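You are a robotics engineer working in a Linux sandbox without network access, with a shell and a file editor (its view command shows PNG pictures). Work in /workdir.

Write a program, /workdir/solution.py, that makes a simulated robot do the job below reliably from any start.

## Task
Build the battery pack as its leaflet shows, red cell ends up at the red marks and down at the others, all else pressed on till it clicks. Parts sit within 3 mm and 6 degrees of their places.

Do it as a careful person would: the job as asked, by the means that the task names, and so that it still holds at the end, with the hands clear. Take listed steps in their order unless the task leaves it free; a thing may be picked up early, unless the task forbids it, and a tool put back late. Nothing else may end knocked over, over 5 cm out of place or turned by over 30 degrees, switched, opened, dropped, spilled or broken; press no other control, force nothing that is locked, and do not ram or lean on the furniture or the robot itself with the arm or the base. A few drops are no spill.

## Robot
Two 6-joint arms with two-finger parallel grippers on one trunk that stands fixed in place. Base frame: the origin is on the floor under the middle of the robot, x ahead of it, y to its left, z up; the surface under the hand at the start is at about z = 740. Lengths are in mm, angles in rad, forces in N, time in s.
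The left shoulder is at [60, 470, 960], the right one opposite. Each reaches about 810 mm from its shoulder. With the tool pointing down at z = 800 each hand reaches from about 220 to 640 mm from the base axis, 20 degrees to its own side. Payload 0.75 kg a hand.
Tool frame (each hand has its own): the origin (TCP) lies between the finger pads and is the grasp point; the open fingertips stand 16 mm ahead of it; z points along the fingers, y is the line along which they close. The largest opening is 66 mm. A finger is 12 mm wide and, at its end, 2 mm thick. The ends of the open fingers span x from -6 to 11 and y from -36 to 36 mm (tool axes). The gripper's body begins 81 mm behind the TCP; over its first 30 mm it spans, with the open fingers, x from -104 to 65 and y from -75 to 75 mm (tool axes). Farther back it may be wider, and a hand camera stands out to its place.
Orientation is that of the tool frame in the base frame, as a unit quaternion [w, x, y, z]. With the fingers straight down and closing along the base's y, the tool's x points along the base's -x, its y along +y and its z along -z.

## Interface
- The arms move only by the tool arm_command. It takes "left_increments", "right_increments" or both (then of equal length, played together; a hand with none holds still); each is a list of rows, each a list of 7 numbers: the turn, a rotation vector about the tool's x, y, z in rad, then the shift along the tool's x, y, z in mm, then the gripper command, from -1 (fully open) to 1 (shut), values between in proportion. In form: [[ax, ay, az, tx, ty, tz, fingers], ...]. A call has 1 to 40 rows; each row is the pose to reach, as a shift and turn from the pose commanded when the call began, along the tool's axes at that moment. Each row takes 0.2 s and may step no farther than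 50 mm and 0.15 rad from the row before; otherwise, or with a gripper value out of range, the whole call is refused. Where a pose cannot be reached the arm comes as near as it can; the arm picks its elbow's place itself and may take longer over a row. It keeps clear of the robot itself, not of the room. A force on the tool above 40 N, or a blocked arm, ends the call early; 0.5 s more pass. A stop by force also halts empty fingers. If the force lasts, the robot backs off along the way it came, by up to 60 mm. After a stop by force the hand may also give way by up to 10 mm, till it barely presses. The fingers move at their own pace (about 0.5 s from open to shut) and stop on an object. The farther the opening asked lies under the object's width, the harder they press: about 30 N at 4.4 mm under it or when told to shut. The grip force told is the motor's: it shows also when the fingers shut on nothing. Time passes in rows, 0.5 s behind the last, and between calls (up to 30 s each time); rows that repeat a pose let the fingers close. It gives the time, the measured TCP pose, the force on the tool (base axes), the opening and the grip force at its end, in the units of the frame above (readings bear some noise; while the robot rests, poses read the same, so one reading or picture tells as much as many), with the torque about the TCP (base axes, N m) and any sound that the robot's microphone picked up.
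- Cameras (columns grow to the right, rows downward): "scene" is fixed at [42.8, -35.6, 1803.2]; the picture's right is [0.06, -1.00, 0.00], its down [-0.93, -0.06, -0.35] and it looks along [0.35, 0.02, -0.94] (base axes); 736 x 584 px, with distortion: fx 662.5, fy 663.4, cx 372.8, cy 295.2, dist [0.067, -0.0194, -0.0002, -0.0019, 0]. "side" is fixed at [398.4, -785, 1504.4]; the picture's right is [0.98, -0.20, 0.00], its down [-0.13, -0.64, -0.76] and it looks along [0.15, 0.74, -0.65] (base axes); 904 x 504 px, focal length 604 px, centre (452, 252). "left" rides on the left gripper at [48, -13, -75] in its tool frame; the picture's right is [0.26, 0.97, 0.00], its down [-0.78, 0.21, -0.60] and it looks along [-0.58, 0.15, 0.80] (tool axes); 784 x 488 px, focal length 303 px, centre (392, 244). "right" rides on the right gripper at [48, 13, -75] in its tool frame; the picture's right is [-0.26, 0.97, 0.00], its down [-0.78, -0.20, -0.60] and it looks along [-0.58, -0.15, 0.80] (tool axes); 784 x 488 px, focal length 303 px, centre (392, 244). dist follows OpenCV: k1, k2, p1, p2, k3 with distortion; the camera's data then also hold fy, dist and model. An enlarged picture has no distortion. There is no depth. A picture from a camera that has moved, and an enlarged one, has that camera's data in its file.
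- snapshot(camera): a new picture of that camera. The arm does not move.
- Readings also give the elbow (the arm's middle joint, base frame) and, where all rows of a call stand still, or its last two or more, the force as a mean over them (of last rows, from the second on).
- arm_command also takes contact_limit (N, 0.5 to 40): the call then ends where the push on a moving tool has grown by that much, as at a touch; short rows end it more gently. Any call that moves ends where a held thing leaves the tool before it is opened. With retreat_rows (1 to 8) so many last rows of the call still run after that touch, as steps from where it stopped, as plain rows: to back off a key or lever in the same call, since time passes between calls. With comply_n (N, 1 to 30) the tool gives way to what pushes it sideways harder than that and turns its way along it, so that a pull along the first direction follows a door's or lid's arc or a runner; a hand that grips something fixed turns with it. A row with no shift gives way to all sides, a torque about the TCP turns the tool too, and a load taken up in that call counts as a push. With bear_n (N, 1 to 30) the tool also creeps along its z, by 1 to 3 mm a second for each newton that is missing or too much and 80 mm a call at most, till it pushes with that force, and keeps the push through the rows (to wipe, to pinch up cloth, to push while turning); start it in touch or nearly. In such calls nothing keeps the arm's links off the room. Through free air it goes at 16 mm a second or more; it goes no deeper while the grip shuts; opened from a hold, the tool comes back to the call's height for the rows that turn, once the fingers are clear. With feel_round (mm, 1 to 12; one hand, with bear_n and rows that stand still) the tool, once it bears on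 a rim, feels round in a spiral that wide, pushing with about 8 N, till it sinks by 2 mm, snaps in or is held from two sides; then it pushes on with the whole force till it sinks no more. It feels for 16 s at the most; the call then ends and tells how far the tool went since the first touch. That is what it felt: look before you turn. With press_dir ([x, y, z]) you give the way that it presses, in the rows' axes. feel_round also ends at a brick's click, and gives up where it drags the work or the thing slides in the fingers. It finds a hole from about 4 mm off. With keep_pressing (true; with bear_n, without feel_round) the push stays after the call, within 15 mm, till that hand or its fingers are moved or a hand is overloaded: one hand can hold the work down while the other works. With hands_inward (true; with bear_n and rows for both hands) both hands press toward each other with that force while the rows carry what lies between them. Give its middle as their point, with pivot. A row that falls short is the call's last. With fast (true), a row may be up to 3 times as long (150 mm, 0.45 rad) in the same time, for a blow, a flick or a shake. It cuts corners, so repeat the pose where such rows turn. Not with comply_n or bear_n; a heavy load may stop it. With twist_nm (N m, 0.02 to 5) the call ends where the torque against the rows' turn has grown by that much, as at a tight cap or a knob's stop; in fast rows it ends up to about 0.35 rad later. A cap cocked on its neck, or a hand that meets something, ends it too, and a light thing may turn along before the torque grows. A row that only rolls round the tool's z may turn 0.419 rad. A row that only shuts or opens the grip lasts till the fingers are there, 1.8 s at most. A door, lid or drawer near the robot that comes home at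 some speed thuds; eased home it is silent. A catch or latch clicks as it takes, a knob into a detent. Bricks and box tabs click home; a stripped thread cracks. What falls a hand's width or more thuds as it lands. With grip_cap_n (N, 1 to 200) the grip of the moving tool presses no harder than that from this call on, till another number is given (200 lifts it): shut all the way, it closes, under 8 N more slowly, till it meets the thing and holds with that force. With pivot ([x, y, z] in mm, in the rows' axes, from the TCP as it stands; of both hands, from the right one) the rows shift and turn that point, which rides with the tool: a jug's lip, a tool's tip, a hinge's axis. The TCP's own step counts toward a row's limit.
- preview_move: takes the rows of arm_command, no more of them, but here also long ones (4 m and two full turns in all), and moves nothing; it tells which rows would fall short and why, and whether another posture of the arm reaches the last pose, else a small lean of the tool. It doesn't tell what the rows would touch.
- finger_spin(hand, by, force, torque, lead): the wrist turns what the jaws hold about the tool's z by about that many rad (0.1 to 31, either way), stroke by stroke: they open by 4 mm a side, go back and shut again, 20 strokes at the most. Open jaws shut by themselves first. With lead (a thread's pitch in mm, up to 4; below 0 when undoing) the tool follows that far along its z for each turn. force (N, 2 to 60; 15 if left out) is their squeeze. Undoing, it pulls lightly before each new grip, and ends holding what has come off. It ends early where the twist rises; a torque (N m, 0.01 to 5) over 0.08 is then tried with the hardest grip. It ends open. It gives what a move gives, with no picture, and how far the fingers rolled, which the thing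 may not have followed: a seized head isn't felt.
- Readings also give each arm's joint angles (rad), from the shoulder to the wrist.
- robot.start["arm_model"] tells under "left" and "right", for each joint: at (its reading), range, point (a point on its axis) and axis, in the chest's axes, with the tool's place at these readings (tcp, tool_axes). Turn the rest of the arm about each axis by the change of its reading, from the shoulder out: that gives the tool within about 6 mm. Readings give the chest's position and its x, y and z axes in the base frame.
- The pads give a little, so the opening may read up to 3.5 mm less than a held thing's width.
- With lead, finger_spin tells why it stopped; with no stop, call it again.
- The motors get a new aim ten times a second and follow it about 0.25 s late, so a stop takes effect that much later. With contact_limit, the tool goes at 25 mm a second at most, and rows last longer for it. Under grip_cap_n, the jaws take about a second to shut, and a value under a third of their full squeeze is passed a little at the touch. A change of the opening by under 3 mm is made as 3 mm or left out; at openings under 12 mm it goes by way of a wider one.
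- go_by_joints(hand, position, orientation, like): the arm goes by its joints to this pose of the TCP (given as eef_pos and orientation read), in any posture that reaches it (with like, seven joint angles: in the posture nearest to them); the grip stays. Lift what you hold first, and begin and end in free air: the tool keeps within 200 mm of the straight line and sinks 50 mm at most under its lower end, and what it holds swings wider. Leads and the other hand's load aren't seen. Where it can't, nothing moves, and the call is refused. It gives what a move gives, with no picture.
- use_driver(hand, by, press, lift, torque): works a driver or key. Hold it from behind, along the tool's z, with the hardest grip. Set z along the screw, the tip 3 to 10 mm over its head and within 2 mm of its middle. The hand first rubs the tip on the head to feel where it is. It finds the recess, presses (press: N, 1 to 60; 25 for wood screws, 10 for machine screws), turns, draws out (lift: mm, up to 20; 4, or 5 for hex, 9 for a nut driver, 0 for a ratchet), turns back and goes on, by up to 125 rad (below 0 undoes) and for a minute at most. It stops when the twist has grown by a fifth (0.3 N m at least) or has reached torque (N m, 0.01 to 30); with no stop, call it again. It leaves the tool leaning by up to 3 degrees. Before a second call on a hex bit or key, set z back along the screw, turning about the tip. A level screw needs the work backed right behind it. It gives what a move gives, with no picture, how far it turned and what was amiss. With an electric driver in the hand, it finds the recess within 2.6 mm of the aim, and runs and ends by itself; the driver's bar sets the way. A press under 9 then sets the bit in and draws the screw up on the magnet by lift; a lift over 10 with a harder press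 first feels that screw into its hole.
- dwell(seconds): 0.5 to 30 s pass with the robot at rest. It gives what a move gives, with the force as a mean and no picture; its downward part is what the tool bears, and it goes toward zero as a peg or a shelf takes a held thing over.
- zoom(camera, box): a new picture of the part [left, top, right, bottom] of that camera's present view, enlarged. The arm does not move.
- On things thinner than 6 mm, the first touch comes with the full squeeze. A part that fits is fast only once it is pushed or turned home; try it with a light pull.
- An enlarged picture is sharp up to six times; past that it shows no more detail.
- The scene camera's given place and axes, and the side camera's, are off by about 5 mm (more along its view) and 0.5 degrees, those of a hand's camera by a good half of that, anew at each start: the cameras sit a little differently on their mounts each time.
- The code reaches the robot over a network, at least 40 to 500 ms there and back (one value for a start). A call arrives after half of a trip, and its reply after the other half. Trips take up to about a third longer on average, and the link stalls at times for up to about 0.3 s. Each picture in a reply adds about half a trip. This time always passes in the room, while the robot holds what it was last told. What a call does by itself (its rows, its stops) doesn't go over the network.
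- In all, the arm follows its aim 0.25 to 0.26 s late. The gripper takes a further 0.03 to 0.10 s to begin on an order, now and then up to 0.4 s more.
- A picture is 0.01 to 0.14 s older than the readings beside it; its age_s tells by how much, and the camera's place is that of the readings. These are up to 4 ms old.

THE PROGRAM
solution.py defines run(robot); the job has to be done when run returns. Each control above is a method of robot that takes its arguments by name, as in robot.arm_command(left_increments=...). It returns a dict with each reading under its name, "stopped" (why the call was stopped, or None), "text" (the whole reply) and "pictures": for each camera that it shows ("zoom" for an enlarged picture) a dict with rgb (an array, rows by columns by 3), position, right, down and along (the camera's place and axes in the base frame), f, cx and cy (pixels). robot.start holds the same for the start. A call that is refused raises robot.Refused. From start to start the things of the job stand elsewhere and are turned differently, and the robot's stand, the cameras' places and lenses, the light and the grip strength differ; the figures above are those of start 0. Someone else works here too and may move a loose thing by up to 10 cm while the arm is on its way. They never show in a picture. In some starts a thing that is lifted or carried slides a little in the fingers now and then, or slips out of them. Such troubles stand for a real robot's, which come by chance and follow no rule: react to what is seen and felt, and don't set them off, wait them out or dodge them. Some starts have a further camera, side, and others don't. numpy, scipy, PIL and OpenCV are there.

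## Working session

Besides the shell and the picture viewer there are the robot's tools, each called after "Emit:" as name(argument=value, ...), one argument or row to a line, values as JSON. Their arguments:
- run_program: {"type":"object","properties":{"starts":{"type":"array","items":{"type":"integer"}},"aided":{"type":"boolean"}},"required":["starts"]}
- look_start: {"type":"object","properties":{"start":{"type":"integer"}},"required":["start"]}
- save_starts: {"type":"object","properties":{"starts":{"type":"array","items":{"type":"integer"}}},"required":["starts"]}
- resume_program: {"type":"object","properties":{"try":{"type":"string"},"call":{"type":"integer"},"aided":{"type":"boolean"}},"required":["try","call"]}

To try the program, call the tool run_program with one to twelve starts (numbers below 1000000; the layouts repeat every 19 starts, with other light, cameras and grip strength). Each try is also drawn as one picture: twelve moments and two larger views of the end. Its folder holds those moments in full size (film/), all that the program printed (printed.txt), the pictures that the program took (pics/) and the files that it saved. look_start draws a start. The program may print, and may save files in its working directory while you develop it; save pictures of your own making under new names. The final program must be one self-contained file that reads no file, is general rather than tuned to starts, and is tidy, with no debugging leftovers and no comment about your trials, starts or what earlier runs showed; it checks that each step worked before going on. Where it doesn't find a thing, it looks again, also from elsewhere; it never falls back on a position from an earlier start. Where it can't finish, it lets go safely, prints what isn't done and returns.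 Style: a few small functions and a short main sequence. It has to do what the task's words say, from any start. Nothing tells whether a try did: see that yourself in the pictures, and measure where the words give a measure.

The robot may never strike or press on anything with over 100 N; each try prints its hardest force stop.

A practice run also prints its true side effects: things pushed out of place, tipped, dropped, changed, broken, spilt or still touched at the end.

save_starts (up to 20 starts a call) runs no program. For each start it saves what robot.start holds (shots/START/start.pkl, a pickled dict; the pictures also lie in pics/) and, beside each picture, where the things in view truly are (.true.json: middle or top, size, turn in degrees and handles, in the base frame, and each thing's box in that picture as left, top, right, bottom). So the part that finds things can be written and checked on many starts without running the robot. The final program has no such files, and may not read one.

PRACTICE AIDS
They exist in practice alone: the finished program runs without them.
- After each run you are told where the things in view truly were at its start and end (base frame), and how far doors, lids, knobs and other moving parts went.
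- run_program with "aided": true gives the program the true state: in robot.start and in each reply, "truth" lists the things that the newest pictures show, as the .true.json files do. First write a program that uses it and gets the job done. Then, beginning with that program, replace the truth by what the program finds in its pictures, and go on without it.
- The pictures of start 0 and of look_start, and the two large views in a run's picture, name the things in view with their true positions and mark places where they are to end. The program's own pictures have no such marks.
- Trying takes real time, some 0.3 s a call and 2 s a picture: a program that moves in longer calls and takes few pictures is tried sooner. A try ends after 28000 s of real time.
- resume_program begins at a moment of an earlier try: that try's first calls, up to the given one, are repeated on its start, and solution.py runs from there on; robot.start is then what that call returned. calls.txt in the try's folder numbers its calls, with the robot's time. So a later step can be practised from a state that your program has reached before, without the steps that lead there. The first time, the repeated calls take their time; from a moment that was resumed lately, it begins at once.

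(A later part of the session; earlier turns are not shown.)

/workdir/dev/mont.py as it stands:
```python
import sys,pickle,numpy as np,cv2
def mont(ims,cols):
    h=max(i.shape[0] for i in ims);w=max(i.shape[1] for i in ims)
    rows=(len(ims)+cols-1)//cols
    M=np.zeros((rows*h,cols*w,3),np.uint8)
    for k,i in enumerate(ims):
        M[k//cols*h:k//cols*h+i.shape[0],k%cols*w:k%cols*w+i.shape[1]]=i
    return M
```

```bash
cd /workdir && cat src/e_arm.py
```

```text
# ---------------------------------------------------------------- the arms

UPPER, FORE, WRIST = np.array([60., 0, 300]), 300, 199.7
LOW = np.array([-3.05, -1.81, .04, -3.05, -1.83, -3.05])
HIGH = np.array([3.05, 1.22, 3.1, 3.05, 2.19, 3.05])
FLANGE = ON_X[:3, :3]
STIFFNESS = np.array([100, 280, 250, 62, 100, 12])  # of the joints, N m per rad
SAG = .011  # how far the shoulder hangs under its aim, at most, on the way down
PATIENCE = 7  # how far the aim sinks without the tool before that counts as held up
FIRM = 34  # the hardest push, in N
WEIGHTS = np.array([30, 30, 30, 1, 1, 1])  # of turns against shifts


def about(axis, angles):
    return Rotation.from_rotvec(np.multiply.outer(angles, axis).reshape(-1, 3)).as_matrix().reshape(np.shape(angles) + (3, 3))


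def hand_pose(at, heading, lean, roll=0):
    """A tool that leans from straight down toward a heading; with no roll the camera is on its lower side."""
    return pose(about(Z, heading) @ about(Y, np.pi - lean) @ about(Z, roll), at)


def facing(point, heading, lean, roll, distance):
    """A tool that points at a point from some way off; its camera then sees the point clear of the fingers."""
    return hand_pose(point, heading, lean, roll) @ shift(z=-distance)


def aimed(T, point):
    """A tool pose turned about the wrist till it points at a point."""
    wrist = apply(T, -WRIST * Z)
    return pose(np.cross(T[:3, 2], unit(point - wrist)), wrist) @ pose(at=-wrist) @ T


def fingers(width):
    def ring(z, x0, x1, y0, y1):
        return rect(x1 - x0, y1 - y0, z) + [(x0 + x1) / 2, (y0 + y1 + width) / 2, 0]
    middle = ring(-25, -18, 21, 3.8, 17.5)
    finger = solid(middle, ring(16, -1.4, 8.65, 0, 1.5)) + solid(ring(-76, -20, 20, 5, 26), ring(-48, -27, 27, 5, 27), middle)
    return finger + finger.at(np.diag([1, -1, 1, 1]))


def lattice(*spans):
    return np.array(list(itertools.product(*(np.linspace(a, b, 2 + int((b - a) / (8 if b == 75 else 20))) for a, b in spans))))


HOUSING = [((-20, 19), (-75, 75), (-99, -76)), ((-115, -38), (-22, 22), (-140, -97)),
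           ((35, 65), (-26, 26), (-93, -70)), ((-38, 38), (-35, 35), (-220, -110))]
GRIPPER = sum((box(x1 - x0, y1 - y0, *z).at(shift((x0 + x1) / 2)) for (x0, x1), (y0, y1), z in HOUSING), NOTHING)
BODY = np.vstack([lattice(*spans) for spans in HOUSING])
HAND = np.vstack([BODY, fingers(66).corners()])
NARROW = 14  # the opening of a hand that looks


class Link:
    """The robot's latest readings, and how many clicks it has heard."""

    def __init__(self, robot):
        self.robot, self.reply, self.clicks = robot, robot.start, 0

    def call(self, control, **arguments):
        """Use a control that gives readings. Tells whether it fell short."""
        self.reply = getattr(self.robot, control)(**arguments)
        self.clicks += "snap" in self.reply.get("heard", "")
        return bool(self.reply["stopped"]) or "out of reach" in self.reply["text"]


class Arm:
    """One arm. Poses are true ones: the readings are corrected by what calibration found."""

    def __init__(self, link, hand):
        self.link, self.robot, self.hand, self.side = link, link.robot, hand, 1 if hand == "left" else -1
        self.shoulder = np.array([60, 470 * self.side, 960])
        self.errors = np.zeros(12)  # of the joints' zeros, then of the camera's mount
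        self.opening, self.load, self.halted = 66, NOTHING, False
        self.aim, self.lens = self.reading(), link.reply["pictures"][hand]
        self.mount = inv(self.aim) @ camera_pose(self.lens)
        self.home = hand_pose((290, 540 * self.side, 1000), 0, 0)

    def forward(self, q):
        q, s = np.moveaxis(q, -1, 0), -self.side
        upper = about(Z, s * q[0]) @ about(Y, q[1])
        fore = upper @ about(Y, q[2] - np.pi / 2)
        T = np.zeros(q.shape[1:] + (4, 4)) + np.eye(4)
        T[..., :3, :3] = fore @ about(X, s * q[3]) @ about(Y, q[4]) @ about(X, s * q[5]) @ FLANGE
        T[..., :3, 3] = self.shoulder + upper @ UPPER + FORE * fore[..., 0] + WRIST * T[..., :3, 2]
        return T

    def inverse(self, T):
        """Joint angles for tool poses, and by how many millimetres the arm could reach farther."""
        wrist, s, upper = T[..., :3, 3] - WRIST * T[..., :3, 2] - self.shoulder, -self.side, norm(UPPER)
        far = norm(wrist, axis=-1)
        waist, rise = np.arctan2(wrist[..., 1], wrist[..., 0]), np.arcsin(wrist[..., 2] / far)
        up, down = (np.arccos(((a * a + far * far - b * b) / (2 * a * far)).clip(-1, 1)) for a, b in ((upper, FORE), (FORE, upper)))
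        lift = np.arctan2(UPPER[2], UPPER[0]) - rise - up
        M = about(Y, rise - down) @ about(Z, -waist) @ T[..., :3, :3] @ FLANGE.T
        q = [s * waist, lift, down - rise - lift + np.pi / 2, s * np.arctan2(M[..., 1, 0], -M[..., 2, 0]),
             np.arccos(M[..., 0, 0].clip(-1, 1)), s * np.arctan2(M[..., 0, 1], M[..., 0, 2])]
        return np.stack(q, -1), upper + FORE - far

    def ease(self, T):
        """How far tool poses are from the arm's limits: 0 is just usable, 1 is comfortable."""
        q, spare = self.inverse(T)
        q = q - self.errors[:6]
        limits = np.minimum(q - LOW, HIGH - q).min(-1)
        return np.min([(spare - 6) / 35, (limits - .08) / .25, (q[..., 4] - .2) / .4], 0).clip(None, 1)

    def read(self, name):
        return self.link.reply[f"{self.hand}_{name}"]

    def reading(self):
        return pose(Rotation.from_quat(np.roll(self.read("orientation"), -1)).as_matrix(), self.read("eef_pos"))

    def joints(self):
        return np.delete(self.read("joint angles"), 2)

    def width(self):
        return self.read("width")

    def corrected(self, reading, q):
        return reading @ inv(self.forward(q)) @ self.forward(q + self.errors[:6])

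    def tool(self):
        return self.corrected(self.reading(), self.joints())

    def camera(self, picture, q):
        return self.corrected(camera_pose(picture) @ inv(self.mount), q) @ self.mount @ untwist(self.errors[6:])

    def look(self, point, radius):
        """An enlarged view of what is within some millimetres of a point."""
        whole = View(self.lens, self.tool() @ self.mount @ untwist(self.errors[6:]))
        half = (whole.size / whole.size[1] * max(radius * whole.scale(point) * 1.15, 41)).clip(None, whole.size / 2)
        middle = whole.project(point).clip(half, whole.size - half)
        frame = np.r_[middle - half, middle + half].astype(int).tolist()
        picture = self.robot.zoom(camera=self.hand, box=frame)["pictures"]["zoom"]
        view = View(picture, self.camera(picture, self.joints()), fingers(self.width()).at(self.tool()))
        view.picture, view.fingers, view.gripper = picture, view.screen, GRIPPER.at(self.tool())
        return view

    def heading(self, point):
        return np.arctan2(*(point - self.shoulder)[1::-1])

    def swing(self, q, tries=3):
        """Go by the joints, in halves where the robot refuses the whole way."""
        T = self.forward(q)
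        try:
            self.halted = self.link.call(
                "go_by_joints", hand=self.hand, position=T[:3, 3].tolist(), like=np.insert(q, 2, 0).tolist(),
                orientation=np.roll(Rotation.from_matrix(T[:3, :3]).as_quat(), 1).tolist())
        except self.robot.Refused:
            if not tries:
                raise Setback("the way is refused")
            self.swing((self.joints() + q) / 2, tries - 1)
            self.swing(q, tries - 1)
        self.aim = self.reading() if self.halted else T

    def settle(self):
        """Wait till the arm has stopped swaying."""
        for _ in range(4):
            before = self.read("eef_pos")
            self.link.call("dwell", seconds=.5)
            if norm(np.subtract(self.read("eef_pos"), before)) < 1.5:
                break

    def travel(self, T, heights):
        """Go to a pose in free air, by way of a higher one where the height map asks for it."""
        start, end = self.joints() + self.errors[:6], self.inverse(T)[0]
        if norm(twist(inv(self.aim) @ self.forward(end - self.errors[:6]))) < 1e-3:
            return
        points, heights = np.vstack([BODY, (fingers(self.opening) + self.load).corners()]), grown(heights, 8)
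        for lift in (0, .1, .2, .3, .45):
            via = (start + end) / 2 - np.eye(6)[1] * lift
            room = clearance(self.forward(np.vstack([np.linspace(start, via, 12), np.linspace(via, end, 12)])), points, heights)
            if room.min() > min(25, room[0] - 3, room[-1] - 3):
                break
        for q in [via, end] if lift else [end]:
            self.swing(q - self.errors[:6])
            if self.halted:
                raise Setback(f"the {self.hand} arm was stopped on its way")
        self.settle()

    def glide(self, aim, step=30, hold=0):
        """Command a straight move of at most step millimetres a row, with the fingers at the set opening."""
        move = twist(inv(self.aim) @ aim)
        count = min(int(max(norm(move[:3]) / .12, norm(move[3:]) / step)) + 1, 40 - hold)
        rows = [[*(move * min(k / count, 1)).tolist(), 1 - self.opening / 33] for k in range(1, count + hold + 1)]
        self.halted = self.link.call("arm_command", **{self.hand + "_increments": rows})
        self.aim = self.reading() if self.halted else aim

    def move(self, T):
        """Go straight to a pose, without making up for friction."""
        self.glide(self.forward(self.inverse(T)[0] - self.errors[:6]))

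    def set_fingers(self, opening):
        self.opening = min(opening, 66)
        self.glide(self.aim, hold=2)

    def miss(self, T, point):
        return between(self.tool(), T, point)

    def levers(self, point):
        """How each joint turns the tool and shifts a point that rides with it."""
        poses = self.forward(self.joints() + self.errors[:6] + 1e-4 * np.eye(7)[:, :6])
        return np.array([between(poses[6], T, point) for T in poses[:6]]).T / 1e-4

    def bend(self, step):
        self.glide(self.forward(self.inverse(self.aim)[0] + step), 10)

    def sink(self, miss, point, drop, rough):
        """One step down. Shoulder and elbow never turn back, as friction would hold them; fine steps steer by the wrist alone."""
        levers = self.levers(point)
        step = np.linalg.solve(levers, np.r_[np.zeros(5), -drop])
        slack = self.joints()[1] - self.inverse(self.aim)[0][1] - SAG
        if rough:
            least = np.minimum(step, 0) - [1, 0, 0, 1, 1, 1]
            step = lsq_linear(levers * WEIGHTS[:, None], np.r_[miss[:5], -drop] * WEIGHTS, (least, np.inf), "bvls").x
        elif norm(miss[3:5]) > .5:
            step += steering(levers, .7 * miss[3:5])
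        elif slack < .003:
            return self.glide(raised(self.aim, -drop), 10)
        step[1] += max(slack, 0)
        self.bend(step)

    def lower(self, T, point=TIP, stop=0, gate=0, tolerance=.8):
        """Come down to some height over a pose, passing the gate's height only when well over the place.

        Gives the height left, which is more than asked where something holds the tool up.
        """
        waits = lost = 0
        for _ in range(50):
            miss = self.miss(T, point)
            left, side = -miss[5], norm(miss[3:5])
            held_up = lost > PATIENCE and self.read("ft_force")[2] > 5.5
            if left < stop + (2 if stop > gate else .6) or held_up or self.halted:
                break
            ahead = left - gate if left > gate - 2 else 2 * left
            drop = min(max(ahead / 3, 2), left - stop + lost / 2, 20)
            if left < gate + .3 or lost > 4 and left < gate + 4:
                miss[:5] = 0
            elif left < gate + 4.5 and side > tolerance and waits < 8:
                drop, waits = 0, waits + 1
            self.sink(miss, point, drop, left > gate + (5 if norm(miss[:3]) > 1.5 * DEG else 18))
            sunk = left + self.miss(T, point)[5]
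            lost = max(lost + drop - sunk, 0) / (1 + (sunk > 1))
        return -self.miss(T, point)[5]

    def press(self, T, point, pace):
        """Push straight down toward a pose, harder by pace newtons a step, till something clicks; then ease off.

        The soft arm is braced so that its force is upright while it is held up, and its way while it sinks.
        """
        lag, clicks = self.inverse(self.aim)[0] - self.joints(), self.link.clicks
        before, steered = self.miss(T, point), np.zeros(2)
        for _ in range(int(45 / pace)):
            miss, levers = self.miss(T, point), self.levers(point)
            if self.link.clicks > clicks or self.halted or self.read("ft_force")[2] > FIRM - pace or miss[5] > 4:
                break
            push = -pace * levers[5] / 1000 / STIFFNESS
            slide = np.linalg.solve(levers, np.eye(6)[5] * (levers[5] @ push))
            sinking = np.clip((miss[5] - before[5]) / pace, 0, 1)
            steer = (steered + .5 * miss[3:5] * (norm(miss[3:5]) > .4)).clip(-3, 3) - steered
            self.bend(push + sinking * (slide - push) + steering(levers, steer))
            before, steered = miss, steered + steer
        self.glide(self.forward(self.joints() + lag), 20)

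    def rise(self, height):
        """Go straight up: the shoulder's friction is taken up first, so that the tool does not stray."""
        self.glide(self.forward(self.joints() - [0, .035, .008, 0, 0, 0]), 12)
        self.glide(raised(self.aim, height), 12)


def steering(levers, sideways):
    """The turns of the wrist's joints that shift a point sideways."""
    return np.r_[0, 0, 0, np.linalg.lstsq(levers[:5, 3:] * WEIGHTS[:5, None], np.r_[0, 0, 0, sideways], rcond=None)[0]]


def between(now, T, point):
    """The turn, and the shift of a point that rides along, from one pose to another."""
    return np.r_[twist(T @ inv(now))[:3], apply(T, point) - apply(now, point)]


class Setback(Exception):
    """A step did not work out."""


def clearance(tools, points, heights):
    """For each tool pose, how high the lowest of its points is over a height map."""
    to_grid = np.diag([.5, .5, 1, 1]) @ shift(*-GRID[0, 0])
    rows, points = np.float32(to_grid @ tools), np.float32(np.c_[points, np.ones(len(points))].T)
    lowest = [np.zeros(0)]
    for k in range(0, len(rows), 256):
        i, j, z = (rows[k:k + 256, axis] @ points for axis in range(3))
        lowest.append((z - cv2.remap(heights, j, i, cv2.INTER_NEAREST, borderMode=cv2.BORDER_REPLICATE)).min(1))
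    return np.concatenate(lowest)


def calibration_poses(arm, point, heights, count=8):
    """Poses that look at a point with the wrist turned in many ways."""
    poses = np.array([facing(point, arm.heading(point) + a * DEG, lean * DEG, roll * DEG, distance) for a, lean, roll, distance
                      in itertools.product((-50, -25, 0, 25, 50), (20, 35, 50, 65), range(0, 360, 45), (130, 170, 220))])
    poses = poses[(arm.ease(poses) > .2) & (clearance(poses, HAND, grown(heights, 25)) > 25)]
    joints = arm.inverse(poses)[0] * [1, 1, 1, 1, 2, 1]
    chosen = [joints[:, 5].argmin()]
    while len(chosen) < count:
        chosen.append(norm(joints[:, None] - joints[chosen], axis=2).min(1).argmax())
    return poses[sorted(chosen, key=lambda i: joints[i, 5])]


class Shot:
    """Where one picture shows the holder, as seen from the camera."""

    def __init__(self, arm, holder):
        self.arm, self.view, self.q = arm, arm.look(holder.middle(), 75), arm.joints()
        turned = [holder.T @ pose(Z * a * DEG) for a in range(-8, 9, 2)]
        self.measure(sweep([self.view], HOLDER.shape, turned, 50, 5, self.view.T[:3, :2].T), (4, 3, 2, 1.5, 1, .6, .4))

    def measure(self, guesses, reaches):
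        loose = spread(6, 20)
        T, self.quality, info = best_fit(refine([self.view], HOLDER.shape, G, G, loose, reaches) for G in guesses)
        self.seen = inv(self.view.T) @ T
        self.weight = np.linalg.cholesky(inv(inv(info + loose) + inv(spread(.12, .12)))).T

    def miss(self, T):
        return twist(inv(self.arm.camera(self.view.picture, self.q) @ self.seen) @ T)

    def look_again(self, T):
        self.view.T = self.arm.camera(self.view.picture, self.q)
        self.measure([T, self.view.T @ self.seen], (1.5, 1, .6, .4))


def calibrate(arms, holder, heights):
    """Find each arm's joint and camera errors, and the holder's true pose, from many views of the holder."""
    shots = []
    for arm in arms:
        for T in calibration_poses(arm, holder.middle(), heights):
            arm.travel(T, heights)
            shots.append(Shot(arm, holder))
        arm.travel(arm.home, heights)
    first, x = level(holder.T), np.zeros(27)
    sigma = np.r_[np.tile(np.r_[np.array([.6, .6, .6, 2, 2, 2.5, .3, .3, .3]) * DEG, 2.5, 2.5, 5], 2), 2 * DEG, 15, 15]

    def residuals(x):
        arms[0].errors, arms[1].errors, (yaw, dx, dy) = np.split(x * sigma, [12, 24])
        holder.T = first @ pose(Z * yaw, (dx, dy, 0))
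        return np.concatenate([shot.weight @ shot.miss(holder.T) for shot in shots if shot.quality > .5] + [x])

    for loss in ("linear", "soft_l1", "soft_l1"):
        x = least_squares(residuals, x, loss=loss, f_scale=2, max_nfev=50).x
        residuals(x)
        for shot in shots:
            shot.look_again(holder.T)
    for arm in arms:
        if sum(shot.arm is arm and shot.quality > .5 and norm(shot.miss(holder.T)[3:]) < 2 for shot in shots) < 6:
            arms[0].errors = arms[1].errors = np.zeros(12)
            raise Setback(f"the {arm.hand} camera's views of the holder disagree")
```

```bash
cd /workdir && cat src/f_plan.py src/g_job.py
```

```text
# ---------------------------------------------------------------- choosing grips

PLAY = 4  # how far each open finger stands off the part
NEVER = -np.inf


def raised(T, height):
    T = np.array(T)
    T[..., 2, 3] += height
    return T


@functools.cache
def finger_points(width):
    shut, wide = fingers(width), fingers(min(width + 2 * PLAY, 66))
    points = np.vstack([shut.edges[::2, :3], wide.edges[::2, :3]])
    return np.vstack([points[points[:, 2] > 8], points[points[:, 2] <= 8][::3], wide.corners()])


def overhead(tools, kind, grips, ceiling):
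    """The tool poses, raised till hand and part are clear of everything on the table."""
    parts = tools @ inv(grips)
    lowest = np.minimum((BODY @ tools[..., 2, :3, None])[..., 0].min(-1) + tools[..., 2, 3],
                        (kind.corners @ parts[..., 2, :3, None])[..., 0].min(-1) + parts[..., 2, 3])
    return raised(tools, (ceiling - lowest).clip(20))


class Options:
    """Poses of a part at one end of a move, with a score for each arm, pose and grip.

    Gaps tell how far over a pose the fingers have to stay.
    """

    def __init__(self, kind, poses, scores, gaps):
        self.kind, self.poses, self.scores, self.gaps = kind, poses, scores, gaps

    def best(self):
        """The best score for each arm and grip."""
        return self.scores.max(1)

    def joined(self, other, count):
        """For each of so many places, the best score of a move between it and the other end."""
        return (self.scores + other.best()[:, None]).max((0, 2)).reshape(count, -1).max(1)


class Room:
    """What is in the way of a hand, as height maps with narrow and wide margins, and the tool poses that failed."""

    def __init__(self, arms, heights, failed=()):
        self.arms, self.heights, self.failed = arms, heights, failed
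        self.ceiling = heights[abs(GRID[..., 0] - 415) < 215].max() + 22
        self.narrow, self.fair, self.wide = (grown(heights, r) for r in (1, 3, 8))

    def rate(self, kind, places, wanted=True, slack=0):
        """The options for holding a part at any of these places."""
        poses = (np.reshape(places, (-1, 1, 4, 4)) @ kind.turns).reshape(-1, 4, 4)
        tools = poses[:, None] @ kind.grips
        scores, gaps = np.full((len(self.arms),) + tools.shape[:2], NEVER), np.zeros(tools.shape[:2])
        usable = wanted & (tools[..., 2, 2] < -.2) & (abs(tools[..., 2, 1]) < (.14 if kind is CELL else .6))
        for width in np.unique(kind.widths):
            index = np.argwhere(usable & (kind.widths == width))
            T = tools[tuple(index.T)]
            above = overhead(T, kind, kind.grips[index[:, 1]], self.ceiling)
            ease = np.array([np.minimum(arm.ease(T), arm.ease(above) + .15)
                             - 9 * (abs(arm.inverse(T)[0] - arm.inverse(above)[0]).max(-1) > 1.2) for arm in self.arms])
            keep = ease.max(0) > 0
            index, T, ease, points = index[keep], T[keep], ease[:, keep], finger_points(width)
            gap = (1 - np.minimum(clearance(T, points, self.narrow), clearance(T, BODY, self.fair) - 4)).clip(0)
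            keep = gap <= slack
            index, T, ease, gap = index[keep], raised(T[keep], gap[keep]), ease[:, keep], gap[keep]
            score = (1.5 * np.sqrt(ease.clip(0)) - gap / 15 - .5 * T[:, 2, 2] - 3 * T[:, 2, 1] ** 2 + kind.merits[index[:, 1]]
                     + clearance(T, points, self.fair).clip(-6, 3) / 8 + clearance(T, BODY, self.wide).clip(-10, 25) / 35)
            for F in self.failed:
                alike = (((T[:, :3, :3] * F[:3, :3]).sum((1, 2)) - 1) / 2).clip(0) ** 8
                score -= 1.5 * alike * (norm(T[:, :3, 3] - F[:3, 3], axis=1) < 30)
            scores[(slice(None), *index.T)] = np.where(ease > 0, score, NEVER)
            gaps[tuple(index.T)] = gap
        return Options(kind, poses, scores, gaps)

    def ways_to_take(self, thing):
        """The options for taking a part up somehow, kept to the best few hundred grips."""
        for kind in (thing.kind, thing.kind.askew(thing.T)):
            scores = self.rate(kind, thing.T).best().max(0)
            if scores.max() > 2.2:
                break
        best = np.argsort(-scores)[:300]
        return self.rate(kind.held_by(kind.grips[best], kind.widths[best], kind.merits[best]), thing.T)

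    def free_places(self, kind, barred):
        """For each way that a part may lie, the roomiest places on the mat: to the right, in the middle and to the left."""
        distance = 2 * cv2.distanceTransform(np.uint8((self.heights == MAT) & ~barred), cv2.DIST_L2, 5)
        spots, places = GRID[::6, ::6][distance[::6, ::6] > 10], []
        low, high = kind.corners.min(0), kind.corners.max(0)
        for turn in (turn for rest in kind.stable for turn in yaws(kind, rest, 30)):
            poses = np.array([kind.lying(turn, 0, 0, MAT)] * len(spots))
            poses[:, :2, 3] += spots
            room = clearance(np.diag([1, 1, 0, 1]) @ poses, lattice(*zip(low, high)), -distance)
            for y in (-200, -30, 140):
                fit = (room > 10) & (abs(spots[:, 1] - y) < 90)
                if fit.any():
                    places.append(poses[fit][(room.clip(0, 45) - abs(spots[:, 0] - 410) / 8)[fit].argmax()])
        return places


class Plan:
    """An arm and its grip for one move, and the part's pose at both ends as that grip takes it."""

    def __init__(self, arms, thing, here, there, final=True):
        total = here.best() + there.best()
        a, g = np.unravel_index(total.argmax(), total.shape)
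        i, j = here.scores[a, :, g].argmax(), there.scores[a, :, g].argmax()
        self.thing, self.final, self.score, self.arm = thing, final, total[a, g], arms[a]
        self.grip, self.width = here.kind.grips[g], here.kind.widths[g]
        self.start, self.end, self.gap = here.poses[i], there.poses[j], there.gaps[j, g]

    def tool(self):
        """The tool's pose at the end."""
        return self.end @ self.grip

    def nose(self):
        """The part's leading point, in the tool frame."""
        return apply(inv(self.tool()), [*self.end[:2, 3], apply(self.end, self.thing.kind.corners)[:, 2].min()])

    def height(self):
        """How high the part now is over its end."""
        return -self.arm.miss(self.tool(), self.nose())[5]


def relay(thing, room, barred, there=None):
    """A move that lays a part down on a free place, where it can be taken up in a way that suits the options there."""
    here, places = room.ways_to_take(thing), np.array(room.free_places(thing.kind, barred) or [thing.T])
    inward, onward = (room.rate(end.kind, places, end.best().max(0) > NEVER).joined(end, len(places))
                      for end in (here, there or here))
    onward = onward.clip(0)
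    best = (inward + onward + 2 * np.minimum(inward, onward)).argmax()
    plan = Plan(room.arms, thing, here, room.rate(here.kind, places[best]), False)
    plan.score = min(inward[best], onward[best]) - 2
    return plan
# ---------------------------------------------------------------- what is where

STEPS = ([(CELL, shift(x, y, 36.5)) for x, y in HOLES if x % 42 == 0]
         + [(CELL, shift(x, y, 36.5) @ ON_HEAD) for x, y in HOLES if x % 42]
         + [(BOARD, shift(z=70)), (FUSE, shift(-34, 0, 82.1)), (BLOCK, shift(0, 0, 82.1)), (GAUGE, shift(34, 0, 82.1)),
            (LID, shift(z=44.3)), (BUTTON, shift(-54, 0, 100.7)), (BUTTON, shift(54, 0, 100.7))])
BASES = {CELL: HOLDER, BOARD: HOLDER, FUSE: BOARD, BLOCK: BOARD, GAUGE: BOARD, LID: HOLDER, BUTTON: LID}
HIGH_GROUND = np.maximum(TRUNK, MAT + 85)


class Bench:
    """The arms, the holder with what is built onto it, and the loose parts."""

    def __init__(self, robot):
        self.robot, self.link = robot, Link(robot)
        self.arms = [Arm(self.link, "left"), Arm(self.link, "right")]
        self.survey, self.built, self.loose, self.failed = None, [], [], []

    def things(self, *without):
        return [thing for thing in [self.holder] + self.built + self.loose if thing not in without]

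    def heights(self, *without):
        return with_shape(self.survey.fixed, shapes(self.things(*without))) if self.survey else HIGH_GROUND

    def room(self, *without):
        return Room(self.arms, self.heights(*without), self.failed)

    def other(self, arm):
        return self.arms[arm is self.arms[0]]

    def base(self, kind):
        return next(thing for thing in self.things() if thing.kind is BASES[kind])

    def pack(self):
        """The holder with all that is built onto it, in the holder's frame."""
        return shapes([self.holder] + self.built).at(inv(self.holder.T))

    def move_pack(self, move):
        for thing in [self.holder] + self.built:
            thing.T = move @ thing.T

    def level_pack(self):
        self.move_pack(level(self.holder.T) @ inv(self.holder.T))

    def park(self, *arms):
        for arm in arms:
            arm.travel(arm.home, self.heights())
            if arm.opening != NARROW:
                arm.set_fingers(NARROW)

    def get_ready(self):
        """Find the holder, and calibrate the arms and the scene camera on it."""
        self.park(*self.arms)
        survey = Survey(panorama(self.robot), np.eye(4))
        found = survey.find(HOLDER, 1, [])
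        if not found:
            raise Setback("the holder is not in sight")
        self.holder, seen = found[0], level(found[0].T)
        calibrate(self.arms, self.holder, np.maximum(survey.fixed, HIGH_GROUND))
        self.correction, self.site = self.holder.T @ inv(seen), self.holder.T
        self.take_stock()

    def take_stock(self):
        """Look over the table for the pack and for all parts that are not yet in it."""
        self.survey = Survey(panorama(self.robot), self.correction)
        self.loose = [thing for thing in self.loose if thing.perched]
        self.level_pack()
        pack, T = self.pack(), self.holder.T
        view = self.survey.view.around(self.holder.middle(), 200)
        turned = [T @ pose(Z * a * DEG) for a in range(-45, 46, 5)]
        here, there = (best_fit(match_resting(view, pack, guesses, radius, 1)) for guesses, radius in (([T], 5), (turned, 120)))
        if there[1] > here[1] + .1:
            self.move_pack(level(there[0]) @ inv(self.holder.T))
        for kind in (LID, BOARD, CELL, BLOCK, FUSE, GAUGE, BUTTON):
            missing = sum(step[0] is kind for step in STEPS) - sum(thing.kind is kind for thing in self.things())
            self.loose += self.survey.find(kind, missing, self.things())

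    # ---- choosing moves

    def barred(self, *things):
        """Where nothing is to be laid down: round the holder's own place, behind it, and near these things."""
        along, across, _ = np.moveaxis(apply(inv(self.site), np.dstack([GRID, GRID[..., 0] * 0])), -1, 0)
        barred = (abs(along) < 105) & (across > -50)
        for thing in things:
            barred |= norm(GRID - thing.middle()[:2], axis=2) < 150
        return barred

    def plan(self, things, goal):
        """The best move that brings one of these parts to the goal, or nearer to it."""
        kind = things[0].kind
        there = self.room(*things[:kind is HOLDER]).rate(kind, goal, slack=kind.drop)
        plans = [Plan(self.arms, thing, self.room(thing).rate(kind, thing.T, there.best().max(0) > NEVER), there)
                 for thing in things]
        for thing in things:
            if max(plan.score for plan in plans) < 3:
                plans.append(relay(thing, self.room(thing), self.barred(), there))
        return max(plans, key=lambda plan: plan.score)

    def blockers(self, thing):
        """The things that have to go before a part can be taken."""
        def ease(*without):
            return self.room(thing, *without).ways_to_take(thing).scores.max()
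        near = [other for other in [self.holder] * (not self.built) + self.loose
                if other is not thing and norm(other.middle() - thing.middle()) < 220]
        enough = min(ease(*near) - .4, 1.2)
        for other in list(near):
            if ease(*(t for t in near if t is not other)) >= enough:
                near.remove(other)
        return near

    def cut_off(self):
        """The parts that the grown pack would bar the way to."""
        later = Room(self.arms, with_shape(self.survey.fixed, box(130, 54, 0, 108).at(self.site)))
        bare = Room(self.arms, self.survey.fixed)
        return [thing for thing in self.loose if norm(thing.middle() - self.site[:3, 3]) < 200
                and later.ways_to_take(thing).scores.max() < min(1.2, bare.ways_to_take(thing).scores.max() - .4)]

    def lookouts(self, arm, tool, thing, place):
        """Two poses from which the other hand sees a part over its place, and keeps clear of the hand that works there.

        The first adds most to what that hand sees itself, the second to what the first sees.
        """
        watcher, spot, lift = self.other(arm), place[:3, 3] + 25 * Z, thing.kind.gates[0] + 4
        poses = np.array([facing(spot, watcher.heading(spot) + watcher.side * a * DEG, lean * DEG, 0, distance)
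                          for a, lean, distance in itertools.product(range(30, -61, -15), (35, 48), (150, 190, 240))])
        busy = cKDTree(np.vstack([apply(raised(tool, height), HAND) for height in (0, 40, 80)]))
        apart = np.array([busy.query(apply(T, HAND))[0].min() for T in poses])
        good = (watcher.ease(poses) > 0) & (clearance(poses, HAND, grown(self.heights(), 8)) > 15)
        poses = poses[good & (apart >= min(45, apart[good].max(initial=0)))]
        if not len(poses):
            raise Setback("there is no place to watch from")
        points = apply(raised(place, lift), thing.kind.shape.edges[::9, :3])
        points = points[points[:, 2] < points[:, 2].min() + 22]
        screen = (GRIPPER + fingers(arm.width())).at(raised(tool, lift)) + shapes(self.built)
        eyes = (poses @ watcher.mount)[:, :3, 3]
        merits = np.array([2 * np.mean(~hidden(points, eye, screen.solids)) for eye in eyes]) - norm(eyes - spot, axis=1) / 200
        first = (merits + norm(np.cross(unit(eyes - spot), unit((tool @ arm.mount)[:3, 3] - spot)), axis=1)).argmax()
        second = (merits + 1.5 * norm(np.cross(unit(eyes - spot), unit(eyes[first] - spot)), axis=1)).argmax()
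        return [poses[first], poses[second]]

    # ---- looking from near by

    def locate(self, thing, view):
        """Find a resting part in a hand camera's view."""
        kind, middle, thing.perched = thing.kind, thing.middle(), False
        view.screen += shapes(self.things(thing))
        fits = [(T, quality + .04) for T, quality in match_resting(view, kind.shape, [thing.T], 12, 3)]
        for rest in kind.rests * (len(kind.turns) == 2):
            guesses = [kind.lying(turn, *middle[:2], heights_at(self.survey.ground, middle)) for turn in yaws(kind, rest)]
            fits += match_resting(view, kind.shape, guesses, 15, 3)
        T, quality = best_fit(fits)
        if quality < .45:
            raise Setback(f"the {kind.name} is not where it was")
        thing.T = kind.nearest_turn(T, thing.T)
        return quality

    def screen(self, views, things):
        """Tell the views of both hands what may hide things from them. The first view is the working hand's."""
        views[0].screen = views[0].fingers + shapes(things)
        for view in views[1:]:
            view.screen = views[0].screen + views[0].gripper + view.fingers

    def find_pack(self, views):
        """Correct the pack's place by views of it."""
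        self.screen(views, self.loose)
        pack, T = self.pack(), self.holder.T
        guesses = [T] + sweep(views, pack, [level(T) @ pose(Z * a * DEG) for a in range(-6, 7, 2)], 15, 2)
        found, quality, _ = best_fit(refine(views, pack, G, level(G), ON_THE_MAT) for G in guesses)
        if quality < .3:
            raise Setback("the holder is not where it was")
        self.move_pack(found @ inv(T))

    def find_part(self, views, thing, play):
        """Fit a part that is thought to be at its pose, but may have moved within some play."""
        self.screen(views, self.things(thing))
        shape, T, (guesses, axes, info) = thing.kind.shape, thing.T, play
        guesses = [T] + sweep(views, shape, guesses, 10, 3, axes)
        thing.T, quality, _ = best_fit(refine(views, shape, G, T, info) for G in guesses)
        return quality

    def sight(self, views, thing, play):
        """Find a part and the pack under it in views from both hands. Gives the share of the part's edges found."""
        base, prior = self.base(thing.kind), thing.T
        self.find_pack(views)
        self.find_part(views, thing, play)
        self.screen(views, self.things(thing, base))
        pair = [Thing(base.kind, base.T), thing]
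        upright = level(self.holder.T) @ inv(self.holder.T) @ base.T
        share = line_up(views, pair, [(upright, ON_THE_MAT), (prior, play[2])])
        self.move_pack(pair[0].T @ inv(base.T))
        return share


ON_THE_MAT = spread(np.array([.4, .4, 3]), np.array([4, 4, 1]))


def in_fingers(tool, T):
    """The play of a part held at T: the poses it may have turned to, the ways it may slide, and how sure its pose is."""
    tip = apply(tool, TIP)
    turned = [pose(tool[:3, 1] * a * DEG, tip) @ pose(at=-tip) @ T for a in range(-36, 37, 3)]
    return turned, tool[:3, [0, 2]].T, spread(np.array([3, 12, 3]), np.array([6, 1.5, 6]), tool[:3, :3])


def in_seat(T):
    """The play of a part that was let go at T: it may lean or stand proud."""
    leaning = [T @ pose(axis * a * DEG) for axis in (X, Y) for a in (0, -12, -6, 6, 12)]
    return leaning, (T[:3, 1], Z), spread(6, np.array([3, 3, 6]))
```

```bash
cd /workdir && cat src/h_work.py; cat dev/p7.py; cat dev/p1.py | head -60; cat dev/lib.py
```

```text
# ---------------------------------------------------------------- the job

class Job(Bench):
    """The moves that build the pack. Each raises a Setback where it finds that it has not worked."""

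    carried = None

    def approach(self, choose):
        """Go over the part of the best plan and look at it, till the plan fits what is seen."""
        for _ in range(4):
            plan = choose()
            arm, thing, before = plan.arm, plan.thing, plan.thing.T
            if plan.score == NEVER:
                raise Setback(f"the {thing.kind.name} is out of reach")
            self.park(self.other(arm))
            above = overhead(plan.start @ plan.grip, thing.kind, plan.grip, self.room().ceiling)
            arm.travel(aimed(raised(above, 15), thing.middle()), self.heights())
            view = arm.look(thing.middle(), norm(thing.kind.size) / 2 + 25)
            self.locate(thing, view)
            change = between(before, thing.T, thing.kind.middle)
            if norm(change[:3]) < 6 * DEG and norm(change[3:]) < 5:
                return plan, inv(before) @ plan.start, view
        raise Setback(f"the {thing.kind.name} is not seen clearly")

    def take(self, choose):
        """Pick up a part. Gives the plan that it is held by."""
        plan, turn, view = self.approach(choose)
        arm, thing, kind, ceiling = plan.arm, plan.thing, plan.thing.kind, self.room().ceiling
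        arm.opening = min(plan.width + 2 * PLAY, 66)
        arm.move(overhead(thing.T @ turn @ plan.grip, kind, plan.grip, ceiling - 20))
        arm.lower(thing.T @ turn @ plan.grip, stop=28)
        near = arm.look(thing.middle(), norm(kind.size) / 2 + 12)
        near.screen += shapes(self.things(thing))
        if refine([near], kind.shape, thing.T, thing.T, spread(3, 3))[1] < .35:
            raise Setback(f"the {kind.name} is gone")
        thing.T = refine([view, near], kind.shape, thing.T, thing.T, spread(3, 3))[0]
        self.failed.append(thing.T @ turn @ plan.grip)
        if arm.lower(self.failed[-1], tolerance=1.5) > 3:
            raise Setback(f"the fingers do not get down to the {kind.name}")
        arm.set_fingers(0)
        plan.grip, self.carried = kind.squared(inv(thing.T @ turn) @ arm.tool()), plan
        arm.load = kind.shape.at(inv(plan.grip))
        self.check_hold(plan)
        arm.rise(overhead(arm.tool(), kind, plan.grip, ceiling)[2, 3] - arm.tool()[2, 3])
        self.check_hold(plan)
        self.failed.pop()
        return plan

    def check_hold(self, plan):
        if plan.arm.width() < 3:
            self.carried, plan.arm.load = None, NOTHING
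            raise Setback(f"the {plan.thing.kind.name} is not in the fingers")
        plan.thing.T = plan.arm.tool() @ inv(plan.grip)

    def carry(self, plan):
        room = self.room(plan.thing)
        plan.arm.travel(overhead(plan.tool(), plan.thing.kind, plan.grip, room.ceiling), room.heights)
        self.check_hold(plan)

    def regrip(self, plan):
        """Check that a part can still reach its seat as it now lies in the fingers, and turn it where that is easier."""
        kind = plan.thing.kind
        options = self.room(plan.thing).rate(kind.held_by([plan.grip], [plan.width], [0]), plan.end, slack=kind.drop + 3)
        scores = options.scores[self.arms.index(plan.arm), :, 0]
        if scores.max() == NEVER:
            raise Setback(f"the {kind.name} has slid too far in the fingers")
        best = 0 if scores[0] > scores.max() - 1 else scores.argmax()
        plan.end, plan.gap = options.poses[best], options.gaps[best, 0]
        return best > 0

    def let_go(self, plan):
        plan.arm.set_fingers(max(plan.width, plan.arm.width()) + 2 * PLAY)
        self.carried, plan.arm.load = None, NOTHING
        plan.arm.rise(max(self.room().ceiling - apply(plan.arm.tool(), TIP)[2], 40))
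        plan.arm.set_fingers(NARROW)

    def lay_down(self, plan):
        """Put a held part on a free place."""
        arm, thing = plan.arm, plan.thing
        self.carry(plan)
        view, before = arm.look(thing.middle(), norm(thing.kind.size) / 2 + 15), thing.T
        if self.find_part([view], thing, in_fingers(arm.tool(), thing.T)) < .5:
            thing.T = before
        plan.grip = inv(thing.T) @ arm.tool()
        if arm.lower(raised(plan.tool(), -1.5), gate=1.5, tolerance=3) > 20:
            self.failed.append(plan.tool())
            raise Setback(f"there is no room to lay down the {thing.kind.name}")
        thing.T = arm.tool() @ inv(plan.grip)
        self.let_go(plan)
        thing.T = shift(*between(plan.end, thing.T, thing.kind.middle)[3:5]) @ plan.end

    def watch(self, arm, thing, place, lookouts, count):
        """Views of a part and its place: by the hand that works there, and by the other one from so many lookouts."""
        watcher, spot, views = self.other(arm), (thing.middle() + place[:3, 3]) / 2, []
        radius = max(norm(spot - place[:3, 3]) + 25, thing.kind.size[0] / 2, 42)
        for T in lookouts[:count]:
            watcher.travel(T, self.heights())
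            views.append(watcher.look(spot, radius))
        lookouts[:count] = lookouts[:count][::-1]
        return [arm.look(spot, radius)] + views

    def aim_at_seat(self, plan, lookouts, count):
        """See how the held part lies over its seat, and correct the plan by that."""
        arm, thing, seat = plan.arm, plan.thing, inv(self.holder.T) @ plan.end
        for count in (count, 2):
            views = self.watch(arm, thing, plan.end, lookouts, count)
            self.check_hold(plan)
            if self.sight(views, thing, in_fingers(arm.tool(), thing.T)) > .45:
                plan.end, plan.grip = self.holder.T @ seat, inv(thing.T) @ arm.tool()
                arm.load = thing.kind.shape.at(inv(plan.grip))
                return
        raise Setback(f"the {thing.kind.name} is not seen in the fingers")

    def descend(self, plan, lookouts, count):
        """Bring a held part down through the narrow places on its way, as far as it goes without force."""
        arm, kind = plan.arm, plan.thing.kind
        self.aim_at_seat(plan, lookouts, count)
        if self.regrip(plan):
            self.park(self.other(arm))
            self.carry(plan)
            lookouts[:] = self.lookouts(arm, plan.tool(), plan.thing, plan.end)
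            self.aim_at_seat(plan, lookouts, count)
        for gate in kind.gates:
            if plan.height() > gate + 16:
                if arm.lower(plan.tool(), plan.nose(), gate + 10, gate) > gate + 16:
                    return
                self.aim_at_seat(plan, lookouts, count)
            arm.lower(plan.tool(), plan.nose(), plan.gap if kind.drop else gate - 1, gate, kind.leeway)

    def insert(self, plan):
        """Bring a held part into its seat, pressing it home unless it is a cell."""
        arm, thing, kind, clicks = plan.arm, plan.thing, plan.thing.kind, self.link.clicks
        self.carry(plan)
        lookouts, lead = self.lookouts(arm, plan.tool(), thing, plan.end), kind.gates[-1]
        for attempt in range(6):
            self.descend(plan, lookouts, 2 if attempt > 1 or kind in (BOARD, LID) else 1)
            if kind is not CELL and self.link.clicks == clicks:
                self.aim_at_seat(plan, lookouts, 1)
                if plan.height() < lead + 2 and norm(arm.miss(plan.tool(), plan.nose())[3:5]) < 2.5:
                    arm.press(plan.tool(), TIP, 1 if kind is FUSE else 2.5)
            if self.link.clicks > clicks or plan.height() < (lead - 12 if kind is CELL else 2):
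                break
            arm.rise(max(lead + 14 - plan.height(), 12))
        else:
            self.failed.append(plan.tool())
            raise Setback(f"the {kind.name} does not go in")
        self.let_go(plan)
        self.confirm(arm, thing, inv(self.holder.T) @ plan.end, lookouts, clicks)

    def inspect(self, arm, thing, seat, lookouts):
        """See whether a part that was let go sits in its seat, from a second place if it does not seem to."""
        for count in (1, 2):
            thing.T = place = self.holder.T @ seat
            thing.perched = self.sight(self.watch(arm, thing, place, lookouts, count), thing, in_seat(place)) > .4
            off = between(self.holder.T @ seat, thing.T, thing.kind.middle)
            if thing.perched and norm(off[:2]) < 5 * DEG and norm(off[3:]) < 2.5:
                return True
            arm.travel(aimed(raised(arm.tool(), 40), place[:3, 3]), self.heights())
        if not thing.perched or norm(off[:2]) > 15 * DEG or norm(off[3:5]) > 4:
            raise Setback(f"the {thing.kind.name} is not in its place")
        return False

    def push_home(self, thing):
        """Press on a part's top with an edge of the shut fingertips. Gives the arm that did it."""
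        kind, room = thing.kind, self.room(thing)
        crown = thing.middle() + thing.T[:3, :3] @ kind.crown + Z * kind.size[2] / 2
        tools = [hand_pose(crown, heading * DEG, lean * DEG, roll) @ shift(-edge, 0, -TIP[2]) for heading, lean, (roll, edge)
                 in itertools.product(range(-90, 91, 15), (15, 22, 30, 40), ((0, 8.65), (np.pi, -1.4)))]
        scores = room.rate(kind.held_by(inv(thing.T) @ tools, [0] * len(tools), [0] * len(tools)), thing.T, slack=3).scores[:, 0]
        if scores.max() == NEVER:
            raise Setback(f"the top of the {kind.name} is out of reach")
        a, i = np.unravel_index(scores.argmax(), scores.shape)
        arm, point = self.arms[a], apply(inv(tools[i]), crown)
        self.park(self.other(arm))
        arm.set_fingers(0)
        arm.travel(raised(tools[i], 40), self.heights())
        arm.lower(tools[i], point, 1, 1)
        arm.press(raised(tools[i], -8), point, 2.5)
        arm.rise(40)
        arm.set_fingers(NARROW)
        return arm

    def confirm(self, arm, thing, seat, lookouts, clicks):
        """Push on a part till it has clicked, or a cell till it is down, and count it as built."""
        for pushes in range(3):
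            seated = self.inspect(arm, thing, seat, lookouts)
            if self.link.clicks > clicks or seated and (thing.kind is CELL or pushes == 2):
                break
            if pushes == 2:
                raise Setback(f"the {thing.kind.name} does not go home")
            arm = self.push_home(thing)
            lookouts = self.lookouts(arm, raised(arm.tool(), -40), thing, thing.T)
        if not seated:
            print(f"the {thing.kind.name} has clicked, but does not seem to sit square")
        thing.T = self.holder.T @ seat
        self.loose.remove(thing)
        self.built.append(thing)
        self.level_pack()

    def clear_the_back(self):
        """Fetch the parts that the grown pack would bar the way to, and put back the holder if it had to go for that."""
        def aside(thing):
            seats = [self.site @ seat for kind, seat in STEPS if kind is thing.kind and thing in cut]
            there = Room(self.arms, self.survey.fixed).rate(thing.kind, seats[0], slack=thing.kind.drop) if seats else None
            return relay(thing, self.room(thing), self.barred(*(other for other in cut if other is not thing)), there)

        for _ in range(14):
            cut = self.cut_off()
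            if cut:
                first = min(cut, key=lambda thing: len(self.blockers(thing)))
                things = [other for other in self.blockers(first) if other not in cut] or [first]
                self.lay_down(self.take(lambda: max(map(aside, things), key=lambda plan: plan.score > NEVER)))
            elif norm(between(self.site, self.holder.T, HOLDER.middle) * [100, 100, 100, 1, 1, 1]) > 20:
                self.lay_down(self.take(lambda: self.plan([self.holder], self.site)))
            else:
                return
        raise Setback("the parts behind the holder do not come free")

    def fit(self, kind, seat):
        """Do one step of the leaflet, by way of a free place where no grip suits both ends."""
        def choose():
            things = [thing for thing in self.loose if thing.kind is kind]
            if not things:
                raise Setback(f"no {kind.name} is in sight")
            right_way_up = [thing for thing in things if kind is not CELL or thing.T[2, 2] * seat[2, 2] > -.5]
            return self.plan(right_way_up or things, self.holder.T @ seat)

        for _ in range(4):
            plan = self.take(choose)
            if plan.final:
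                return self.insert(plan)
            self.lay_down(plan)
        raise Setback(f"no grip suits the {kind.name}")

    def put_away(self):
        """Lay down what is held, and take both hands out of the way."""
        for arm in self.arms:
            if apply(arm.tool(), TIP)[2] < MAT + 120:
                if not self.carried or self.carried.arm is not arm:
                    arm.set_fingers(max(arm.opening, NARROW))
                arm.rise(MAT + 135 - apply(arm.tool(), TIP)[2])
        plan = self.carried
        if plan:
            self.park(self.other(plan.arm))
            kind, room = plan.thing.kind, self.room(plan.thing)
            places = room.free_places(kind, self.barred()) + [plan.start]
            options = room.rate(kind.held_by([plan.grip], [plan.width], [0]), places, slack=6)
            scores = options.scores[self.arms.index(plan.arm), :, 0]
            plan.end = options.poses[scores.argmax()] if scores.max() > NEVER else plan.start
            self.lay_down(plan)
        self.park(*self.arms)

    def persist(self, tries, action, *details):
        """Do something; after a setback, clear the hands, look over the table and try anew."""
        for attempt in range(tries):
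            try:
                if attempt:
                    self.put_away()
                if attempt and self.survey:
                    self.take_stock()
                return action(*details)
            except (Setback, self.robot.Refused) as setback:
                print("setback:", setback)
        raise Setback("too many setbacks")


def run(robot):
    job = Job(robot)
    try:
        job.persist(4, job.get_ready)
        job.persist(8, job.clear_the_back)
        for kind, seat in STEPS:
            job.persist(8, job.fit, kind, seat)
    except Setback:
        print("not done:", ", ".join(kind.name for kind, _ in STEPS[len(job.built):]))
    try:
        job.put_away()
    except (Setback, robot.Refused) as setback:
        print("the hands are not clear:", setback)
from p1 import *
import io,contextlib
class Sim(Job):
    line=''
    def take(s,choose):
        p=choose()
        if p.score==NEVER: raise Setback('never '+p.thing.kind.name)
        return p
    def lay_down(s,p): s.line+=' %s%s%.1f(%d,%d)'%(p.thing.kind.name[:2],p.arm.hand[0].upper(),p.score,*p.end[:2,3]);p.thing.T=p.end
    def insert(s,p):
        L=s.lookouts(s.other(p.arm),p.end[:3,3],p.end@p.grip);h=[np.degrees(np.arctan2(T[1,2],T[0,2])) for T in L]
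        if p.score<2.5: s.line+=' %s%s%.1f'%(p.thing.kind.name[:2],p.arm.hand[0].upper(),p.score)+('[%d,%d]'%tuple(h) if abs(h[0]-h[1])<30 else '')
        p.thing.T=p.end;s.loose.remove(p.thing);s.built.append(p.thing)
for s in map(int,sys.argv[1:]):
    job=world(s);job.__class__=Sim;job.site=job.holder.T;job.failed=[];t0=time.time()
    try:
        job.clear_the_back();job.line+=' |'
        for kind,seat in STEPS: job.fit(kind,seat)
    except Setback as e: job.line+=' FAIL %s'%e
    print('%d:'%(s%19),job.line,'(%.0fs)'%(time.time()-t0),flush=True)
from sv import *
from tr import truth
import types
def fake_arms():
    st=pickle.load(open('/workdir/shots/0/start.pkl','rb'));r=types.SimpleNamespace(start=st)
    return [Arm(r,h) for h in('left','right')]
def world(s):
    things=[Thing(KINDS[n],T) for n,T in pickle.load(open('/workdir/dev/things%d.pkl'%s,'rb'))]
    b=[t for t in truth(s%19) if 'board' in t['name']][0]['centre']
    H=pose(Z*-np.pi/2,(512,b[1]+190,751));C=H@inv(level(things[0].T))
    for t in things: t.T=C@t.T
    job=Job.__new__(Job);job.arms=fake_arms();job.holder=Thing(HOLDER,H);job.loose=things[1:];job.built=[];job.survey=Survey(stitch(tiles(s)),C)
    return job
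def desc(T): return 'lean%.0f head%.0f cam%s tiltY%.0f'%(np.degrees(np.arccos(-T[2,2])),np.degrees(np.arctan2(T[1,2],T[0,2])),'up' if T[2,0]>.2 else 'dn' if T[2,0]<-.2 else 'side',np.degrees(np.arcsin(T[2,1])))
if __name__=='__main__':
  for s in map(int,sys.argv[2:]):
    job=world(s);line='%d:'%(s%19);t0=time.time()
    for kind,seat in STEPS:
      for k in range(4):
        p=job.rescue()
        if not p: break
        line+=' [%s %s%.1f]'%(p.thing.kind.name[:2],p.arm.hand[0].upper(),p.score);p.thing.T=p.end
      line+=' '+(kind.name[:2] if kind is not CELL else '')
      for k in range(3):
        goal=job.holder.T@seat
        p=job.plan([t for t in job.loose if t.kind is kind and (kind is not CELL or t.T[2,2]*seat[2,2]>-.5)],goal);t=p.thing
        if sys.argv[1]=='v' and kind is not CELL: print(kind.name,p.arm.hand,'%.1f'%p.score,t.middle().round(),'w',p.width,'gap %.0f'%p.gap,desc(p.start@p.grip),'->',desc(p.end@p.grip),apply(p.grip,TIP).round(1),p.end[:3,3].round())
        line+='%s%.1f'%(p.arm.hand[0].upper(),p.score)
        if p.final or p.score==NEVER: break
        t.T=p.end
      job.loose.remove(t);job.built.append(Thing(kind,goal))
    print(line,'(%.0fs)'%(time.time()-t0))
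import sys,glob,json,pickle,time
sys.path.insert(0,'/workdir/dev')
from mont import mont
for _f in sorted(glob.glob('/workdir/src/*.py')): exec(compile(open(_f).read(),_f,'exec'))
np.set_printoptions(suppress=True,linewidth=200,precision=2)
def rundir(n): return sorted(glob.glob('/workdir/runs/%03d_*'%n))[0]
def pic(run,n):
    f=glob.glob(rundir(run)+'/pics/%03d_*.png'%n)[0];p=json.load(open(f[:-4]+'.json'));p['rgb']=cv2.imread(f)[:,:,::-1].copy();return p
def draw(view,items,gamma=.7,text='',sc=1,crop=None):
    im=(255*(view.rgb[:,:,::-1]/255)**gamma).astype(np.uint8).copy()
    if sc!=1: im=cv2.resize(im,None,fx=sc,fy=sc,interpolation=cv2.INTER_CUBIC if sc>1 else cv2.INTER_AREA)
    for k,(shape,T) in enumerate(items):
        _,uv,n,l=view.edges(shape,T);t=n@[[0,-1],[1,0]]*l[:,None]*.25
        for a,b in zip(uv-t,uv+t): cv2.line(im,tuple((((a+.5)*sc-.5)*16).astype(int)),tuple((((b+.5)*sc-.5)*16).astype(int)),[(255,0,255),(0,255,0),(255,255,0),(0,0,255)][k%4],1,cv2.LINE_AA,4)
    if crop is not None:
        u,v=(view.project(crop[0])*sc).astype(int);r=crop[1];im=np.pad(im,((r,r),(r,r),(0,0)));u=np.clip(u,0,im.shape[1]-2*r);v=np.clip(v,0,im.shape[0]-2*r);im=im[v:v+2*r,u:u+2*r].copy()
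    cv2.putText(im,text,(5,18),0,.55,(0,0,255),2)
    return im
def show(ims,cols,name='a'): cv2.imwrite('/workdir/v/%s.png'%name,mont(ims,cols))
def fmt(T): v=twist(T);return '%s %s'%((v[:3]/DEG).round(1),v[3:].round(1))
def rdir(n,s=None): return sorted(glob.glob('/workdir/runs/%03d_*%s'%(n,'' if s is None else 'start%d*'%s)))[0]
def rpic(d,n):
    f=glob.glob(d+'/pics/%03d_*.png'%n)[0];p=json.load(open(f[:-4]+'.json'));p['rgb']=cv2.imread(f)[:,:,::-1].copy();return p
KINDS={k.name:k for k in(HOLDER,LID,BOARD,CELL,BLOCK,FUSE,GAUGE,BUTTON)}
import types
def runviews(d,state):
    """calibrated hand views of a run: {picture number: View}"""
    L=pickle.load(open(d+'/log.pkl','rb'));S=pickle.load(open(state,'rb'));st=pickle.load(open('/workdir/shots/0/start.pkl','rb'));arms={}
    link=Link(types.SimpleNamespace(start=st))
    for h,a in zip(('left','right'),S['arms']):
        arm=Arm(link,h);arm.__dict__.update(a);arms[h]=arm
    out={};files=sorted(glob.glob(d+'/pics/*_zoom.png'),key=lambda f:int(f.split('/')[-1].split('_')[0]))[-sum(l[1]=='zoom' for l in L):];files=dict(zip([l[4] for l in L if l[1]=='zoom'],files))
    for n,name,k,r,m in L:
        if 'left_width' in r: link.reply=r
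        if name=='zoom' and k['camera'] in arms:
            a=arms[k['camera']];p=rpic(d,int(files[m].split('/')[-1].split('_')[0]));v=View(p,a.camera(p,a.joints()),fingers(a.width()).at(a.tool()));v.fingers=v.screen;v.gripper=GRIPPER.at(a.tool());v.tool=v.T@inv(a.mount@untwist(a.errors[6:]));v.hand=a.hand;v.m=m;out[m]=v
    return out
def zooms(d):
    L=pickle.load(open(d+'/log.pkl','rb'));files=sorted(glob.glob(d+'/pics/*_zoom.png'),key=lambda f:int(f.split('/')[-1].split('_')[0]));ms=[l[4] for l in L if l[1]=='zoom'];return dict(zip(ms[::-1],files[::-1]))
```

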